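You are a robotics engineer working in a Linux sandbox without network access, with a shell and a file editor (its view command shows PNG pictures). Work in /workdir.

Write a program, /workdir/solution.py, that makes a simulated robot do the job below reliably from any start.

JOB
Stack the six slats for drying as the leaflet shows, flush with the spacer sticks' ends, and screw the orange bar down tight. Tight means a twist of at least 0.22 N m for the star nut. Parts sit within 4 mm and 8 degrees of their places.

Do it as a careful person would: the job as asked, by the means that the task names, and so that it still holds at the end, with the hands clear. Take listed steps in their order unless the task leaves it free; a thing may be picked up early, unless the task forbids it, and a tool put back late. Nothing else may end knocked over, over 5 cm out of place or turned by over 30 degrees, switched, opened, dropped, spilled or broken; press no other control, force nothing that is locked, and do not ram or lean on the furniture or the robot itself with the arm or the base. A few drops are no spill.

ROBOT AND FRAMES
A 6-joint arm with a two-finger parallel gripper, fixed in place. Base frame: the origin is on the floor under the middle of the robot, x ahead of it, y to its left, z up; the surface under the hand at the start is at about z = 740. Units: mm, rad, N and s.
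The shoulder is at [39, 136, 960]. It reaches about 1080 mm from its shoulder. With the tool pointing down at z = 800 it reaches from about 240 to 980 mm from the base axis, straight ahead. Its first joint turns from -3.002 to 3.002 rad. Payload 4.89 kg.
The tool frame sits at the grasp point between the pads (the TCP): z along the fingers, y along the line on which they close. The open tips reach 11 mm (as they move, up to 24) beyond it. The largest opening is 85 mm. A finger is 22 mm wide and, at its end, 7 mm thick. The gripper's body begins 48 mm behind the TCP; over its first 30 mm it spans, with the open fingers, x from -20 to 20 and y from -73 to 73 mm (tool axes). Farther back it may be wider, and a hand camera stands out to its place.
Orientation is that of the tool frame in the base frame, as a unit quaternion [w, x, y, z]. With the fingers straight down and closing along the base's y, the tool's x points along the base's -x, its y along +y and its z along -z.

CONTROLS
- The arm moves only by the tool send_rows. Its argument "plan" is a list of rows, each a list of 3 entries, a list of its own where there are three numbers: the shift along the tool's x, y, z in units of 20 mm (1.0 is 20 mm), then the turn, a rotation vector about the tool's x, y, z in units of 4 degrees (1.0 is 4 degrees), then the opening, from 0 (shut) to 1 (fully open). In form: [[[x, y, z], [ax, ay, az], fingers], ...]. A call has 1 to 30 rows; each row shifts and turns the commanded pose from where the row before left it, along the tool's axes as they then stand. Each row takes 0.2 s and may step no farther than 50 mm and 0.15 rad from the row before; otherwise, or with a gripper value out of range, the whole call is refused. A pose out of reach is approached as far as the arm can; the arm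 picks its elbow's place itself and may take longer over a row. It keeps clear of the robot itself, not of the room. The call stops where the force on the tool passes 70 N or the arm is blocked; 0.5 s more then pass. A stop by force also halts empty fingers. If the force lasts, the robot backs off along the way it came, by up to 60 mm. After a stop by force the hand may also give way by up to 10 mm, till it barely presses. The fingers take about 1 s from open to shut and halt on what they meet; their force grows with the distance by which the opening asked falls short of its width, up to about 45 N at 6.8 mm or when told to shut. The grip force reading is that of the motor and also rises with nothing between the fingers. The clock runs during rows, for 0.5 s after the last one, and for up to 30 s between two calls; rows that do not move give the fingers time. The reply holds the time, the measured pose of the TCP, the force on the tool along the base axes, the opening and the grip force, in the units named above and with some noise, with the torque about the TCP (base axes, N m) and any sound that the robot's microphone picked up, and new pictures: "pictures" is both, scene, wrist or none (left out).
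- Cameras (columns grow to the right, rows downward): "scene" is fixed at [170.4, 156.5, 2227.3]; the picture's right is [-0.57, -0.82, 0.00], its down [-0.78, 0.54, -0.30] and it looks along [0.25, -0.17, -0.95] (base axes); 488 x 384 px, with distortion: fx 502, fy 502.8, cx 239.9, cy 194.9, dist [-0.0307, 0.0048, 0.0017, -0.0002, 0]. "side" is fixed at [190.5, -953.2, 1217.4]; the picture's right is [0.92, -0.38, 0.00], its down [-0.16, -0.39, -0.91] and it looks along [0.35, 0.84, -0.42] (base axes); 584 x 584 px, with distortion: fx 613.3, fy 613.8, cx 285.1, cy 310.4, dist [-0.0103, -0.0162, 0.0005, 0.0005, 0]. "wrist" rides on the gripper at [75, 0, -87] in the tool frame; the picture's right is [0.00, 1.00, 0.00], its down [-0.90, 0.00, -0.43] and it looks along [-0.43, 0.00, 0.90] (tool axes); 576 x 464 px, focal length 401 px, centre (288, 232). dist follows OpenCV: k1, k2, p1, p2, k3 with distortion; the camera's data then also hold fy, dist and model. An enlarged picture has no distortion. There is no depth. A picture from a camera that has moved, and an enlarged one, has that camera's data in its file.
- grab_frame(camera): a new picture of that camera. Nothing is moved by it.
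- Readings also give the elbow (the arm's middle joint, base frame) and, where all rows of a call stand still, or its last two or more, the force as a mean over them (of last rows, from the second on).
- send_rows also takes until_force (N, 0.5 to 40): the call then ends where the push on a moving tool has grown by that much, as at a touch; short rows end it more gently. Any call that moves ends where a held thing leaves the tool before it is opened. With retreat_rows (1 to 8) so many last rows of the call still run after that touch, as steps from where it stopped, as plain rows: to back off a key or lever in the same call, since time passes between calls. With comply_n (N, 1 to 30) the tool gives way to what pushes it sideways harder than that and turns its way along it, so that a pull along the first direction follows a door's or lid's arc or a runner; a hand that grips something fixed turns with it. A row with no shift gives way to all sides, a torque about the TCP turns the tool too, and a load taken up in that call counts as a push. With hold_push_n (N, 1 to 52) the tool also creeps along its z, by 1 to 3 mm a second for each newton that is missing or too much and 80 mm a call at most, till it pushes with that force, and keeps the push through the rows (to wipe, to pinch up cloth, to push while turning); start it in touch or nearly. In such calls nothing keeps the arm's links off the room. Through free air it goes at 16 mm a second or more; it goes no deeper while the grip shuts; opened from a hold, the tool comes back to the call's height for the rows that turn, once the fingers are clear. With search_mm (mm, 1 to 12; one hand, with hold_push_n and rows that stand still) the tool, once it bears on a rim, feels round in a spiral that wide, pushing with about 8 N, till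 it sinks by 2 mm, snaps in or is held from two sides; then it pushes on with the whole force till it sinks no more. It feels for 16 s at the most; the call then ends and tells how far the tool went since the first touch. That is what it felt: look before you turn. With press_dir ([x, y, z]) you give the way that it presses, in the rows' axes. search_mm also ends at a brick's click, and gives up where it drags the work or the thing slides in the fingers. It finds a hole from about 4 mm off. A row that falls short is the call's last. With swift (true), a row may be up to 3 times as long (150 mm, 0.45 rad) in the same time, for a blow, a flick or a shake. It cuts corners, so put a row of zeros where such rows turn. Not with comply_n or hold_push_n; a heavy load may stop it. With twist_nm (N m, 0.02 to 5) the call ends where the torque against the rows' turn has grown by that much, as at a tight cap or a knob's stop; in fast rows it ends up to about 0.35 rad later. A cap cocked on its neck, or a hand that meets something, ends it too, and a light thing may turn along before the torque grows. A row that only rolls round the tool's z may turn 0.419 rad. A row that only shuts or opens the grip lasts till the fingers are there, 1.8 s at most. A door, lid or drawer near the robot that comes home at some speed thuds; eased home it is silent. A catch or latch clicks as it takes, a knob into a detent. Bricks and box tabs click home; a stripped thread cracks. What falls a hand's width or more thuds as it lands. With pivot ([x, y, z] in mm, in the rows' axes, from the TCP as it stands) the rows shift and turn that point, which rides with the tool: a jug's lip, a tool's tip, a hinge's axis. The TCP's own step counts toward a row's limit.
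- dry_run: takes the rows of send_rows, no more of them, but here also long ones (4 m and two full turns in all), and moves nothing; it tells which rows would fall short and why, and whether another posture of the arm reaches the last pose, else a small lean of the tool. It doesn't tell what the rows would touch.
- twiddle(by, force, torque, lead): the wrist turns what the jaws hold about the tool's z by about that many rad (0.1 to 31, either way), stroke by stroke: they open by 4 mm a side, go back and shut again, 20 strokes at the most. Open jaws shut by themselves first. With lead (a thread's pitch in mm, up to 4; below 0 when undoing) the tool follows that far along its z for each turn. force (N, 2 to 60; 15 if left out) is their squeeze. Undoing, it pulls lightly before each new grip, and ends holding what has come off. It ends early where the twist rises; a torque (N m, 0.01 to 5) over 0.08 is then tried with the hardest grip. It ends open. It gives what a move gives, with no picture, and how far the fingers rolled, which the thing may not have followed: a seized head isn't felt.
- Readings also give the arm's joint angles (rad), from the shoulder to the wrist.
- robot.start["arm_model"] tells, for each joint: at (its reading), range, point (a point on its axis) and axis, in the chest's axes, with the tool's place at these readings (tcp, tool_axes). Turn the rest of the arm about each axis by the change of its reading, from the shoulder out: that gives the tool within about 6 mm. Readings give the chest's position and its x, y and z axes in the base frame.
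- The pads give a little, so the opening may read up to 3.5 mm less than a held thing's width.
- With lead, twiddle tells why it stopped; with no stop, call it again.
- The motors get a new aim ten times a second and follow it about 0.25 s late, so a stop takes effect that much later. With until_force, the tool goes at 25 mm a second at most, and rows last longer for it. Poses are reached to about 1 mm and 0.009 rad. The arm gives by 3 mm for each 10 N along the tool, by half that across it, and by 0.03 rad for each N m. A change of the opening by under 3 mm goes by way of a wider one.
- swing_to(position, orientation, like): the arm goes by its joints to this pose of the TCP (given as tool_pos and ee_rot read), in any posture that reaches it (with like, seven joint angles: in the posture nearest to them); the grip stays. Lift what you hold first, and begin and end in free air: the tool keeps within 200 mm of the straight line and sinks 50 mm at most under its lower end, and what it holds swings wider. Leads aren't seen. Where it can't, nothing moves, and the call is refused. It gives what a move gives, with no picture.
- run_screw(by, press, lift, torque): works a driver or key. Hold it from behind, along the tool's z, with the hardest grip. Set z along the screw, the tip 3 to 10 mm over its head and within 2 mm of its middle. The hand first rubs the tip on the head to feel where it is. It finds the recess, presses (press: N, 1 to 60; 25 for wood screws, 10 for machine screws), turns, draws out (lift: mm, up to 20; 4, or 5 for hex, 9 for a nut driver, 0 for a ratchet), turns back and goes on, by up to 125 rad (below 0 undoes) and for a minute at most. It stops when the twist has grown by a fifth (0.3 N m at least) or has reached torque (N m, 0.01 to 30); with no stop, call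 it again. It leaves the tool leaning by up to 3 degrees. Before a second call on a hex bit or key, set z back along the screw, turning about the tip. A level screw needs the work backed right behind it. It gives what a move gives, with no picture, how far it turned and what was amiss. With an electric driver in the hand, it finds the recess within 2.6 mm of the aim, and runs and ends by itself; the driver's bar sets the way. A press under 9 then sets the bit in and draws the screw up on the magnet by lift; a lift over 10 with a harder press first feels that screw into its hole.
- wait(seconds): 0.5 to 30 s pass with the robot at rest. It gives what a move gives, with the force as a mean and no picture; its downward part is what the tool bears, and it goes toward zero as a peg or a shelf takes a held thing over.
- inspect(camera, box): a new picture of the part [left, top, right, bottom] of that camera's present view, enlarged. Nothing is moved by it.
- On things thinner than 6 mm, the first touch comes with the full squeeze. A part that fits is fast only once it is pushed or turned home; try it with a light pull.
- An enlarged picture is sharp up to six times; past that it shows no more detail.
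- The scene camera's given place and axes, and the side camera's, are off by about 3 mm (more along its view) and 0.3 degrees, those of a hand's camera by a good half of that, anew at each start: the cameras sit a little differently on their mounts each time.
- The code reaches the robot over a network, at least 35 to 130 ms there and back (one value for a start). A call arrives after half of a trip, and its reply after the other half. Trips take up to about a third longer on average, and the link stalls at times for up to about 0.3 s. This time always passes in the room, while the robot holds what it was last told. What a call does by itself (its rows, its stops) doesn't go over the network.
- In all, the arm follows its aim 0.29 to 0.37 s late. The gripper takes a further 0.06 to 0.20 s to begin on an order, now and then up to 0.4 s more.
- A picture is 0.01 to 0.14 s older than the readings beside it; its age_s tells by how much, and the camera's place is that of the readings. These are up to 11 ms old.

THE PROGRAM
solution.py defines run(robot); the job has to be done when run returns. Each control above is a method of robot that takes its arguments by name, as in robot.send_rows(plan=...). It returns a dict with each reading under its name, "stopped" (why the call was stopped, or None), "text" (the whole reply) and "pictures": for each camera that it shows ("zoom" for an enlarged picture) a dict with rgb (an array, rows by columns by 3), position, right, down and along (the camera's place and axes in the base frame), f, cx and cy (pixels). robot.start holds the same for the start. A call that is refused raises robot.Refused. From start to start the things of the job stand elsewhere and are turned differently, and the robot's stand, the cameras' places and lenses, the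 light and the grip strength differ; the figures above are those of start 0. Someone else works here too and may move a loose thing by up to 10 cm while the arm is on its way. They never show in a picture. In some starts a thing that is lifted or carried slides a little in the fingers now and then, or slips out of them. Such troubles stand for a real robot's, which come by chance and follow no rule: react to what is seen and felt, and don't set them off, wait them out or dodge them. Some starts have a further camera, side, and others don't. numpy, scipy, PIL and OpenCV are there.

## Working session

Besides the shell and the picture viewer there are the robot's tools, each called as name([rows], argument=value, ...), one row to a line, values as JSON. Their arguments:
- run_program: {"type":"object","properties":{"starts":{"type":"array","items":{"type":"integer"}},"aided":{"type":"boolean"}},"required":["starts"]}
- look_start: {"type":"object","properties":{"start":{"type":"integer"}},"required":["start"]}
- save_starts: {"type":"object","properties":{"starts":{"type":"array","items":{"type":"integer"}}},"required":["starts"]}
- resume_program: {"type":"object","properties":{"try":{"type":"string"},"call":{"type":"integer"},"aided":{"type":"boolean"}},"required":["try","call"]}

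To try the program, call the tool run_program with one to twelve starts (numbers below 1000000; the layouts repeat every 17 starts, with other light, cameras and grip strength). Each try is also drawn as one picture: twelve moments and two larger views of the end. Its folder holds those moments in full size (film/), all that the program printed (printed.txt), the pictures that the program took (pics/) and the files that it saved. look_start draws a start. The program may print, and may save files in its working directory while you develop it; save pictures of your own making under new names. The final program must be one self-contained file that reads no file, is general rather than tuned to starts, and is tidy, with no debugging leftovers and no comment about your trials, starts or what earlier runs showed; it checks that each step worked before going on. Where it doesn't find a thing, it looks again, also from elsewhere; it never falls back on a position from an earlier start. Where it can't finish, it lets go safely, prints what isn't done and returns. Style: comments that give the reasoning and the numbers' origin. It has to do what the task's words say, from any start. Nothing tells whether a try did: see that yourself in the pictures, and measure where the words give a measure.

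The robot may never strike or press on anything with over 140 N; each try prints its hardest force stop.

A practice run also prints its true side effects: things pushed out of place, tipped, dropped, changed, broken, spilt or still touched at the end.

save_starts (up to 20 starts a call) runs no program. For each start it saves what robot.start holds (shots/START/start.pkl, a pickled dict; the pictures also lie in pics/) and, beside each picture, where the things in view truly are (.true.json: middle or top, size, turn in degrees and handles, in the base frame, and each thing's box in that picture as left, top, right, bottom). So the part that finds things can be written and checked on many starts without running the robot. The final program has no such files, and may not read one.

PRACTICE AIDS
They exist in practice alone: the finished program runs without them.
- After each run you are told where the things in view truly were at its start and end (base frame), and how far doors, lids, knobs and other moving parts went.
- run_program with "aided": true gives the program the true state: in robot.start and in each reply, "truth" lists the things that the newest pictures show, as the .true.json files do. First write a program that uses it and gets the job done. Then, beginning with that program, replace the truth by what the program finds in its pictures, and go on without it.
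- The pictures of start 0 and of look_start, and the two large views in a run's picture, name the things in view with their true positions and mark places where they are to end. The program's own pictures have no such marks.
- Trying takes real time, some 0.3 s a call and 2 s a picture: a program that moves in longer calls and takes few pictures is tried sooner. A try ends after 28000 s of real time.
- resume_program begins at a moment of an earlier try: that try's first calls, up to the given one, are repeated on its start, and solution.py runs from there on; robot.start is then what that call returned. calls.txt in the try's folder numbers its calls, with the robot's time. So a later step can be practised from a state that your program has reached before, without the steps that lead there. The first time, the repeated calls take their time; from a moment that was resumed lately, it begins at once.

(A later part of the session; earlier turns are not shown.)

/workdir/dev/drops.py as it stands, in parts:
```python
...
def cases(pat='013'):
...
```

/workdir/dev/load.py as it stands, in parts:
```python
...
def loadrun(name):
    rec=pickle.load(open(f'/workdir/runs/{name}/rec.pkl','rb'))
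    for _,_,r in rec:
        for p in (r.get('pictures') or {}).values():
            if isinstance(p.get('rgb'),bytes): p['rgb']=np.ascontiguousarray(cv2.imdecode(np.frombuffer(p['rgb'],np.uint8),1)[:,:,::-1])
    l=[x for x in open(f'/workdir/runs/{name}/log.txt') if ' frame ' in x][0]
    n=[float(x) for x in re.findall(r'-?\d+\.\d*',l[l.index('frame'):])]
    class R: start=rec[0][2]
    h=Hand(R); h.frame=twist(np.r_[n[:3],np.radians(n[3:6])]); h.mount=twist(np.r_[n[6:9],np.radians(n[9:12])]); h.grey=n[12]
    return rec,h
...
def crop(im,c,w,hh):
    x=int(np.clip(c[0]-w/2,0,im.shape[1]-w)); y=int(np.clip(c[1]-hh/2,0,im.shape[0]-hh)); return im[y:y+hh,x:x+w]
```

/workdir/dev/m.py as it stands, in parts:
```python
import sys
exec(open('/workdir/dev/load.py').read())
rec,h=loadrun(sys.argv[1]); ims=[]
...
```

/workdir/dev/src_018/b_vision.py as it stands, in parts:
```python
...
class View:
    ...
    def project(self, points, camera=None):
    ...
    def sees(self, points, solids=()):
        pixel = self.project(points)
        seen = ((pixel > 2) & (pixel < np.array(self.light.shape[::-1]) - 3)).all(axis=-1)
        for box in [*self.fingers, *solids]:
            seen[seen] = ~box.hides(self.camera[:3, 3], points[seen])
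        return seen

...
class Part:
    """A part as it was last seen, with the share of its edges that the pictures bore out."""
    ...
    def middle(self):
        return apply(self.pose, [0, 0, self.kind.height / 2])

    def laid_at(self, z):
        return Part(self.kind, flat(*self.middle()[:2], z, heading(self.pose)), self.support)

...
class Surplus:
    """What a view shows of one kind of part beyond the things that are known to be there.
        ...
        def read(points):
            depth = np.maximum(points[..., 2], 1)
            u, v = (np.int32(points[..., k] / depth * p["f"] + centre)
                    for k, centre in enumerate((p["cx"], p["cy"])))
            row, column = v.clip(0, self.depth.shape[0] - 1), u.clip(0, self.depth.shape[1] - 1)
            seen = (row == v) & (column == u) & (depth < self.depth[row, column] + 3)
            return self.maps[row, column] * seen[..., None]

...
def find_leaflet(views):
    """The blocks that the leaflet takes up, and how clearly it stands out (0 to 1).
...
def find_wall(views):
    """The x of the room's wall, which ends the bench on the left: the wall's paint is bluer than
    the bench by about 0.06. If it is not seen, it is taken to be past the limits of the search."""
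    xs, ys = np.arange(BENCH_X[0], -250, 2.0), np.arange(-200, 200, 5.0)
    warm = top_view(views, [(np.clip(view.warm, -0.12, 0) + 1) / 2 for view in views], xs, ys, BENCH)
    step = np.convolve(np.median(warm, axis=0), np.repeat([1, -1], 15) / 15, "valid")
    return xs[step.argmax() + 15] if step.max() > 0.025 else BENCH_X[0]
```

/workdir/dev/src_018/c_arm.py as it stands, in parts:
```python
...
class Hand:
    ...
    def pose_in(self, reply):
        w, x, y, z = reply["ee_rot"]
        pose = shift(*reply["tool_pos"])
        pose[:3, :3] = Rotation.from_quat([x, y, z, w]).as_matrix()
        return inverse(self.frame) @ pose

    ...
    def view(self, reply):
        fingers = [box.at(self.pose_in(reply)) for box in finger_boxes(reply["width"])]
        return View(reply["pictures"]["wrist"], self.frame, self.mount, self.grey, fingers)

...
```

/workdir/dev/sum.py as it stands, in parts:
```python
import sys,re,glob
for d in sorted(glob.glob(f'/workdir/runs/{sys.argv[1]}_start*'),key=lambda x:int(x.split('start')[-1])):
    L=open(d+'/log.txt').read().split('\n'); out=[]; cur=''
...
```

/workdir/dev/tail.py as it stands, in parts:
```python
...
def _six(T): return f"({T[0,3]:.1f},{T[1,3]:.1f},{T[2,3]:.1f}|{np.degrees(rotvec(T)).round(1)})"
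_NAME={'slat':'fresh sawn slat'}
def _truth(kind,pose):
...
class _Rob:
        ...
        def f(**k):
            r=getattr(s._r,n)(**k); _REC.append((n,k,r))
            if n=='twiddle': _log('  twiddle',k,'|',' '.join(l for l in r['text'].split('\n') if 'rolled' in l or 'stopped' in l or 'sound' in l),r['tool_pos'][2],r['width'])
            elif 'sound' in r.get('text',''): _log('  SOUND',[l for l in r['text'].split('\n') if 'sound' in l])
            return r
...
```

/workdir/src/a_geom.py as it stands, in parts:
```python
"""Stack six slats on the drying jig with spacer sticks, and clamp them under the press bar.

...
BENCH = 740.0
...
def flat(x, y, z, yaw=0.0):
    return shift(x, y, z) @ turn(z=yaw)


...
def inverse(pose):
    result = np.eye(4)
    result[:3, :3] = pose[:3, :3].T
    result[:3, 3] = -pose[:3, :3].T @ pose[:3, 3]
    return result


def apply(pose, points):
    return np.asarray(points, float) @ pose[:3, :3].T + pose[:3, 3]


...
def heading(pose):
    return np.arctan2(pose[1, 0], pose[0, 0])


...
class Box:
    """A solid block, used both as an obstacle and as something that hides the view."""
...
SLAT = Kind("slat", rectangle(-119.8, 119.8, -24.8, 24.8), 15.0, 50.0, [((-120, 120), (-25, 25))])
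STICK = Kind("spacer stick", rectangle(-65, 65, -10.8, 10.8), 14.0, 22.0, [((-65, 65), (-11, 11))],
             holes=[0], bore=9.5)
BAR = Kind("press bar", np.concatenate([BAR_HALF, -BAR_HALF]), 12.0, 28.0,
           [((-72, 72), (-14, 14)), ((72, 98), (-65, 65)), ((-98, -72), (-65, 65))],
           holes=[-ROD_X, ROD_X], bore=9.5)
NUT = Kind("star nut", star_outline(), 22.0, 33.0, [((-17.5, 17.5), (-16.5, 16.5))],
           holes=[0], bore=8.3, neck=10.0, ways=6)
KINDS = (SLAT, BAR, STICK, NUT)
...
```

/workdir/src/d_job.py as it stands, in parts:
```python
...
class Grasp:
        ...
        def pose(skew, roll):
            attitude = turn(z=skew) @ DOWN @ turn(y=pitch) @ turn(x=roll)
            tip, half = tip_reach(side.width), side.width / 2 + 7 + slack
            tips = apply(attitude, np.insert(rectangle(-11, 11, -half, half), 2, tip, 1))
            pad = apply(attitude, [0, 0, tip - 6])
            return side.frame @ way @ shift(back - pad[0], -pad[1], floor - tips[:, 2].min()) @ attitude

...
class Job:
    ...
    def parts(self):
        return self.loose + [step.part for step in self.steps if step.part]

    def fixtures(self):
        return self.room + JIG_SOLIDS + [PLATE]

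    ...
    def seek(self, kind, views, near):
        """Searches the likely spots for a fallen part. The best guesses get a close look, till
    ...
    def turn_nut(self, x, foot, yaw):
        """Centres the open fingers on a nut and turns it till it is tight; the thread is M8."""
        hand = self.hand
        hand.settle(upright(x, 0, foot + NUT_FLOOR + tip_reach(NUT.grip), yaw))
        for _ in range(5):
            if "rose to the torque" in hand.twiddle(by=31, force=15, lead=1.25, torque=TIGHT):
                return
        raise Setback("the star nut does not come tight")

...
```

View /tmp/m.png

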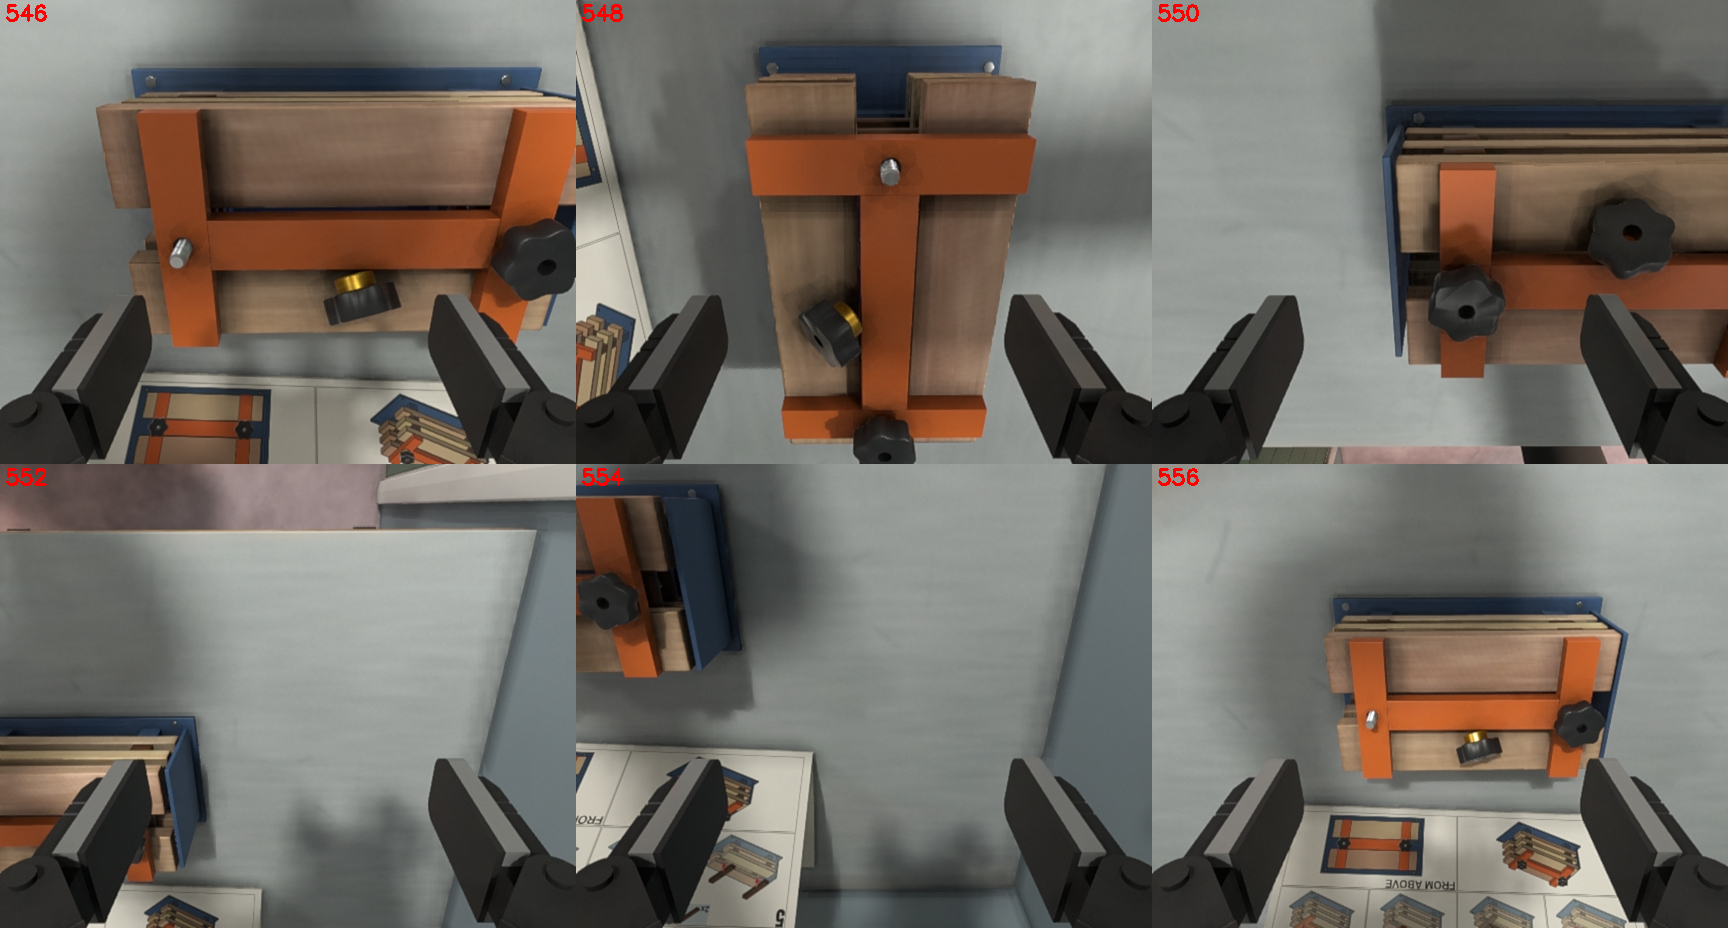

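```bash
cd /workdir; cat > dev/mkcases.py <<'E'
# extracts search cases (views + known parts + truth) from runs with INJECT / SEEK
import sys,os
exec(open('/workdir/dev/load.py').read())
os.makedirs('/workdir/dev/cases',exist_ok=True)
NAME={'fresh sawn slat':SLAT,'spacer stick':STICK,'press bar':BAR,'star nut':NUT}
for d in sorted(glob.glob(f'/workdir/runs/{sys.argv[1]}_start*')):
    if not os.path.exists(d+'/rec.pkl'): continue
    name=os.path.basename(d); raw=pickle.load(open(d+'/rec.pkl','rb')); rec,h=loadrun(name)
    L=open(d+'/log.txt').read().split('\n'); ts=np.array([r[2].get('t',0) for r in rec])
    wall=None; placed=0; last=None; rounds=[]
    for i,l in enumerate(L):
        if ' round ' in l: rounds.append((float(l[1:l.index(']')]),[float(x) for x in l.split('round [')[1].split(']')[0].split()]))
        if 'SEEK' in l:
            kind=[k for k in KINDS if 'SEEK '+k.name in l][0]; c1=int(l.split('call')[-1])
            pics=[c for c in range(1,c1+1) if 'wrist' in (rec[c][2].get('pictures') or {})]
            # back to the survey's first high picture, and the round before it
            hi=[c for c in pics if rec[c][2]['tool_pos'][2]>1030]; sv=hi[-7:]
            before=[c for c in pics if c<sv[0]][-4:] if sv[0]>30 else []
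            after=[c for c in pics if c>sv[-1]]
            truth={}
            for c in before+sv+after:
                for t in rec[c][2].get('truth') or []:
                    if t['name'] in NAME:
                        p=apply(inverse(h.frame),t['centre']); key=(t['name'],)+tuple((p/4).round())
                        if not any(k[0]==t['name'] and np.linalg.norm(v[0]-p)<4 for k,v in truth.items()): truth[key]=(p,np.radians(t['yaw'])-heading(h.frame),t.get('tilt'))
            near=[r for r in rounds if r[0]<ts[sv[0]]+1]
            strip=lambda c:{k:v for k,v in raw[c][2].items() if k in('tool_pos','ee_rot','width','pictures')}
            first=[c for c in range(1,40) if 'wrist' in (rec[c][2].get('pictures') or {}) and rec[c][2]['tool_pos'][2]>1030][1:8]
            room=find_leaflet([h.view(rec[c][2]) for c in first[1:4]])[0]; w=find_wall([h.view(rec[c][2]) for c in first[:2]])
            pickle.dump(dict(kind=kind.name,line=l,frame=h.frame,mount=h.mount,grey=h.grey,views=[strip(c) for c in sv+before],after=[strip(c) for c in after],
                near=near[-1][1] if near and before else None,truth=[(k[0],)+v for k,v in truth.items()],room=[(b.half,b.pose) for b in room],wall=w),open(f'/workdir/dev/cases/{name}_{c1}.pkl','wb'))
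            print(name,c1,kind.name,len(truth),l[:100])
E
python3 dev/mkcases.py 020; python3 dev/mkcases.py 018; du -sh dev/cases
```

```text
020_start17 42 star nut 13 [156] SEEK star nut True (143.3,-172.9,740.0|[0.  0.  5.2]) 0.89 truth-est [-0.7 -1.   0. ] yaw -0.2
020_start17 320 slat 13 [793] SEEK slat True (84.0,-51.8,792.9|[ 0.9  0.2 35. ]) 0.87 truth-est [-0.4  0.1 -0.4] yaw -0.0 ti
020_start17 452 spacer stick 13 [1125] SEEK spacer stick True (-278.2,117.4,750.8|[ 58.  -82.3 -84.4]) 0.82 truth-est [-0.3 -0.2 -0.
020_start17 785 press bar 13 [1914] SEEK press bar True (9.9,-133.5,743.5|[ 3.2 -0.  -0. ]) 0.95 truth-est [-0.3 -0.9 -0.5] yaw -
020_start18 582 star nut 13 [1455] SEEK star nut False call 582
020_start18 628 star nut 13 [1637] SEEK star nut False call 628
020_start18 661 star nut 13 [1772] SEEK star nut False call 661
020_start18 701 star nut 13 [1921] SEEK star nut False call 701
020_start18 738 star nut 13 [2046] SEEK star nut False call 738
020_start18 778 star nut 13 [2195] SEEK star nut False call 778
020_start20 124 spacer stick 13 [318] SEEK spacer stick True (-43.7,56.5,789.9|[ 61.7 -79.1 -79.6]) 0.84 truth-est [0.4 0.  0. ] yaw
020_start20 171 spacer stick 13 [490] SEEK spacer stick True (389.3,-60.4,751.2|[ 61.2 -79.5 -80.2]) 0.88 truth-est [-0.3 -0.4 -0.2]
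020_start20 340 slat 13 [893] SEEK slat True (-58.2,-81.0,760.1|[53.1  0.6  1.2]) 0.92 truth-est [-0.3 -0.5  0.4] yaw -0.2 t
020_start20 450 spacer stick 13 [1305] SEEK spacer stick True (44.2,-15.5,808.0|[ 1.   0.7 89.5]) 0.83 truth-est [-0.3 -0.4  0. ] ya
020_start20 725 star nut 13 [2078] SEEK star nut True (-328.9,180.4,747.4|[   3.1  -76.6 -160.5]) 0.85 truth-est [0.4 0.2 0.7] y
020_start21 382 spacer stick 13 [864] SEEK spacer stick True (28.3,19.1,808.5|[ 0.9  0.8 86.8]) 0.86 truth-est [-0.5 -0.1 -0.5] yaw 
020_start21 618 press bar 13 [1421] SEEK press bar True (-5.0,-119.8,775.0|[31.8 -0.  -0.1]) 0.95 truth-est [-0.  -0.2 -1.1] yaw 
020_start24 136 spacer stick 13 [339] SEEK spacer stick True (-87.3,96.8,781.4|[64.9 52.5 39.7]) 0.91 truth-est [-0.4 -0.3 -0.5] yaw
020_start24 223 spacer stick 13 [602] SEEK spacer stick True (31.7,39.5,779.2|[   0.2   -0.2 -104.7]) 0.84 truth-est [-0.   0.  -0.2
020_start24 596 star nut 13 [1491] SEEK star nut False call 596
020_start24 657 star nut 13 [1827] SEEK star nut True (-43.6,45.9,859.6|[ 142.1 -109.3   -0.8]) 0.81 truth-est [-0.4  0.  -0.6] 
020_start24 706 star nut 13 [2003] SEEK star nut True (-183.7,80.2,756.3|[ 28.7 107.5 112.1]) 0.7 truth-est [-0.3  0.1 -0.8] yaw
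020_start24 798 star nut 13 [2309] SEEK star nut False call 798
020_start24 847 star nut 13 [2490] SEEK star nut True (29.3,26.5,853.4|[  2.1 126.1 125.1]) 0.64 truth-est [-0.3  1.3 -0.3] yaw 
020_start32 536 press bar 13 [1170] SEEK press bar True (4.3,-104.6,799.2|[ 28.9 -28.8  86.6]) 0.97 truth-est [-0.  -0.1 -0. ] ya
020_start32 583 press bar 13 [1316] SEEK press bar True (164.1,-74.3,743.6|[ 2.4  1.7 67.1]) 0.95 truth-est [ 0.4  0.5 -0.6] yaw 
020_start32 773 star nut 13 [1880] SEEK star nut True (-211.7,100.6,763.5|[ 50.6 172.1   1.9]) 0.86 truth-est [ 0.3 -0.2 -1.5] y
020_start32 830 star nut 13 [2085] SEEK star nut True (-187.5,91.0,756.5|[68.3 68.2 68.5]) 0.78 truth-est [ 1.4  0.4 -0.7] yaw 0
020_start36 98 slat 13 [271] SEEK slat True (-169.6,-95.6,754.6|[ 0.5  2.2 -2. ]) 0.9 truth-est [ 0.   0.7 -0.1] yaw -0.2 t
020_start36 484 star nut 13 [1153] SEEK star nut True (-113.1,133.1,763.4|[ 45.2 173.4   1.5]) 0.76 truth-est [ 0.1 -0.1 -1.4] y
020_start36 618 star nut 13 [1682] SEEK star nut True (186.2,-29.1,756.6|[74.8 59.6 59.1]) 0.8 truth-est [ 1.  -0.1 -0.6] yaw -0
018_start12 73 slat 13 [212] SEEK slat True (349.3,41.6,749.3|[ 4.4  7.2 69.8]) 0.84 truth-est [ 0.  -0.4  0.3] yaw -0.1 ti
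018_start12 277 slat 13 [697] SEEK slat True (-78.5,-119.0,763.8|[15.4 -4.6 33.5]) 0.81 truth-est [ 0.5  0.7 -0. ] yaw 0.4 t
018_start12 609 star nut 13 [1423] SEEK star nut True (-24.1,-150.4,763.6|[  55.6 -170.9   -2.7]) 0.83 truth-est [ 0.1  0.2 -1.6
018_start12 667 star nut 13 [1610] SEEK star nut True (-21.1,-149.8,757.9|[ 69.3 -72.  -68.8]) 0.67 truth-est [-0.6 -0.4 -1.6] y
018_start12 750 star nut 13 [1850] SEEK star nut True (-90.9,-25.7,848.8|[ 1.3  0.4 60.8]) 0.83 truth-est [ 0.6 -0.3  0.2] yaw -
018_start13 214 slat 13 [499] SEEK slat True (30.0,-3.4,789.4|[   6.    -1.3 -144.6]) 0.88 truth-est [-0.4 -0.2 -0.8] yaw -0
018_start19 242 slat 13 [591] SEEK slat True (64.1,-38.3,792.8|[   9.7   -0.5 -177.9]) 0.74 truth-est [-0.8  0.2 -1.3] yaw -
018_start19 251 star nut 13 [646] SEEK star nut False call 251
018_start19 527 star nut 13 [1287] SEEK star nut True (-16.4,29.5,838.5|[  -0.9  -14.4 -154.8]) 0.85 truth-est [-0.5  0.6 -0.4] 
018_start7 315 spacer stick 13 [729] SEEK spacer stick True (3.7,44.4,807.9|[  0.4   0.7 110.5]) 0.85 truth-est [ 0.  -0.2  0.1] ya
018_start7 521 press bar 13 [1216] SEEK press bar True (-12.5,-84.8,793.3|[54.8  0.1 -0.1]) 0.92 truth-est [0.4 0.2 0.2] yaw 0.2
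018_start7 566 press bar 13 [1384] SEEK press bar True (-84.9,-81.2,796.2|[  51.4    3.3 -164.8]) 0.93 truth-est [ 0.5 -0.3 -0.1
018_start7 575 star nut 13 [1437] SEEK star nut True (-122.0,-185.4,756.6|[64.4 75.  76.1]) 0.81 truth-est [ 1.  -0.  -0.7] yaw
018_start8 299 spacer stick 13 [712] SEEK spacer stick True (77.0,130.4,754.4|[ 78.2 -49.1 -46.2]) 0.73 truth-est [-0.1  0.1 -0.5] 
018_start9 123 slat 13 [319] SEEK slat True (0.3,40.4,764.0|[0.4 0.  0.2]) 0.99 truth-est [-0.2  0.1 -0.5] yaw 0.0 tilt 0 c
76M	dev/cases
```

```bash
cd /workdir; cat > dev/cases.py <<'E'
import sys,resource
exec(open('/workdir/dev/load.py').read())
NAME={'fresh sawn slat':SLAT,'spacer stick':STICK,'press bar':BAR,'star nut':NUT}
def loadcase(f):
    c=pickle.load(open(f,'rb'))
    for r in c['views']+c['after']:
        p=r['pictures']['wrist']; p['rgb']=np.ascontiguousarray(cv2.imdecode(np.frombuffer(p['rgb'],np.uint8),1)[:,:,::-1])
    class R: start=dict(c['views'][0],wrist_force=[0,0,0])
    j=Job(R); h=j.hand; h.frame,h.mount,h.grey=c['frame'],c['mount'],c['grey']
    j.room=[Box(*np.outer(half,[-1,1]),pose) for half,pose in c['room']]+[Box((c['wall']-300,c['wall']),(-1500,1000),(0,2500))]
    kind=[k for k in KINDS if k.name==c['kind']][0]; tgt=None; odd=[]
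    m=re.search(r'True \((.*?)\|',c['line']); est=np.array([float(x) for x in m[1].split(',')]) if m else None
    T=[(NAME[n],p,yaw,tilt) for n,p,yaw,tilt in c['truth']]
    if est is not None: tgt=min((t for t in T if t[0] is kind),key=lambda t:np.linalg.norm(t[1]-est))
    for t in T:
        k,p,yaw,tilt=t
        if t is tgt: continue
        part=Part(k,flat(p[0],p[1],p[2]-k.height/2,yaw)); level=tilt is None or tilt<2 or (tilt>178 and k is not NUT)
        st=[s for s in j.steps if s.kind is k and np.linalg.norm(s.target[:3,3]-part.pose[:3,3])<14 and not s.part]
        if st and level: st[0].part=part
        elif level and abs(part.pose[2,3]-BENCH)<2: j.loose.append(part.laid_at(BENCH))
        else: odd.append(t)
    if tgt is None: tgt=([t for t in odd if t[0] is kind] or [None])[0]
    return c,j,kind,tgt,[h.view(r) for r in c['views']],[h.view(r) for r in c['after']]
def runcase(f):
    c,j,kind,tgt,views,after=loadcase(f); out=[]
    def look_round(spot):
        out.append(f"({spot[0]:.0f},{spot[1]:.0f},{spot[2]:.0f})")
        return [v for v in after+views[7:] if np.linalg.norm(v.camera[:2,3]-spot[:2])<135][:4]
    j.look_round=look_round; t=time.time(); n=len(j.loose)
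    ok=j.seek(kind,views,None if c['near'] is None else np.array(c['near']))
    e=np.linalg.norm(j.loose[-1].middle()-tgt[1]) if ok and tgt else -1
    return f"{f.split('/')[-1][:-4]:18s} {kind.name[-5:]:5s} {'OK  ' if ok and 0<=e<4 else 'BAD ' if ok else 'MISS'} err {e:5.1f} sup {j.loose[-1].support if ok else 0:.2f} true {tgt and tgt[1].round()} tilt {tgt and tgt[3]} {' '.join(out)} {time.time()-t:.0f}s {resource.getrusage(0).ru_maxrss//1024}MB"
if __name__=='__main__':
    fs=sorted(glob.glob('/workdir/dev/cases/*.pkl'))
    if sys.argv[1:2]==['nut']: fs=[f for f in fs if pickle.load(open(f,'rb'))['kind']=='star nut']
    elif sys.argv[1:2]==['rest']: fs=[f for f in fs if pickle.load(open(f,'rb'))['kind']!='star nut']
    elif len(sys.argv)>1: fs=[f for f in fs if any(a in f for a in sys.argv[1:])]
    import multiprocessing as mp; cv2.setNumThreads(1)
    with mp.Pool(2) as P:
        for l in P.imap(runcase,fs): print(l,flush=True)
E
export OMP_NUM_THREADS=1 OPENBLAS_NUM_THREADS=1; time python3 dev/cases.py nut
```

```text
018_start12_609    r nut OK   err   1.3 sup 0.80 true [ -24. -150.  751.] tilt 180 (-24,-150,753) 64s 544MB
018_start12_667    r nut OK   err   1.5 sup 0.70 true [ -33. -150.  756.] tilt 90 (-261,427,754) (-261,429,752) (-33,-150,757) 50s 542MB
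018_start12_750    r nut OK   err   0.7 sup 0.83 true [-90. -26. 860.] tilt 0 (-91,-26,860) 64s 544MB
018_start19_251    r nut MISS err  -1.0 sup 0.00 true None tilt None (-241,429,753) (-243,423,772) (64,182,782) 41s 561MB
018_start19_527    r nut OK   err   1.1 sup 0.85 true [-17.  32. 849.] tilt 9 (-17,31,850) 68s 561MB
018_start7_575     r nut OK   err   1.3 sup 0.79 true [-110. -184.  756.] tilt 90 (-111,-183,757) 89s 571MB
020_start17_42     r nut OK   err   1.3 sup 0.86 true [ 142. -174.  751.] tilt 0 (-248,428,755) (143,-173,749) 28s 561MB
020_start18_582    r nut OK   err   1.5 sup 0.50 true [ -5.  29. 851.] tilt 52 (-207,425,755) (-103,210,784) (-12,33,834) 75s 593MB
020_start18_628    r nut MISS err  -1.0 sup 0.00 true [ -5.  29. 851.] tilt 52 (-205,216,833) (-205,296,767) (-100,207,786) 65s 598MB
020_start18_661    r nut MISS err  -1.0 sup 0.00 true [ -5.  29. 851.] tilt 52 (-203,422,756) (-110,229,765) (-202,303,761) 42s 598MB
020_start18_701    r nut MISS err  -1.0 sup 0.00 true [ -5.  29. 851.] tilt 52 (-208,429,752) (-207,281,771) (96,214,750) 44s 593MB
020_start18_738    r nut MISS err  -1.0 sup 0.00 true [ -5.  29. 851.] tilt 52 (-205,436,741) (70,214,756) (61,137,851) 58s 598MB
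020_start18_778    r nut MISS err  -1.0 sup 0.00 true [ -5.  29. 851.] tilt 52 (-204,427,753) (-97,227,761) (71,212,760) 47s 593MB
020_start20_725    r nut OK   err   0.5 sup 0.83 true [-329.  189.  755.] tilt 52 (-328,188,755) 50s 598MB
020_start24_596    r nut MISS err  -1.0 sup 0.00 true [-71.   6. 865.] tilt 63 (-219,425,753) (49,219,791) (-114,205,788) 79s 599MB
020_start24_657    r nut OK   err   0.9 sup 0.82 true [-44.  46. 848.] tilt 180 (-219,425,756) (-44,46,849) 78s 598MB
020_start24_706    r nut OK   err   0.9 sup 0.69 true [-178.   90.  756.] tilt 90 (-178,90,757) (-218,410,768) (-224,360,807) 74s 599MB
020_start24_798    r nut OK   err   1.7 sup 0.63 true [ 29.  39. 853.] tilt 90 (-231,427,753) (29,39,852) (99,244,769) 63s 598MB
Still running in the background as job /tmp/bash_jobs.1000/017884246c44 (pid 3258).
```

```bash
cd /workdir; export OMP_NUM_THREADS=1 OPENBLAS_NUM_THREADS=1; cat > /tmp/t.py <<'E'
__name__='x'
exec(open('/workdir/dev/cases.py').read())
c,j,kind,tgt,views,after=loadcase('/workdir/dev/cases/%s.pkl'%sys.argv[1])
vs=[v for v in views+after if v.sees(tgt[1][None])[0]]
vs=sorted(vs,key=lambda v:np.linalg.norm(v.camera[:3,3]-tgt[1]))[:9]; cols=[]
for v in vs:
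    s=Surplus(v,kind,j.parts(),j.fixtures()); px=v.project(tgt[1][None])[0]
    g=lambda m:cv2.cvtColor(np.uint8((np.clip(m,-1,1)+1)*127),cv2.COLOR_GRAY2BGR)
    ims=[v.picture['rgb'][:,:,::-1],g(s.sharp[...,0]),g(s.sharp[...,1]),g(2*np.hypot(s.sharp[...,2],s.sharp[...,3])-1),g(v.warm)]
    cols.append(np.vstack([cv2.resize(crop(i,px,130,130),(195,195)) for i in ims]))
cv2.imwrite('/tmp/m.png',np.hstack(cols))
E
python3 /tmp/t.py 020_start18_582
```

```text
(no output)
```

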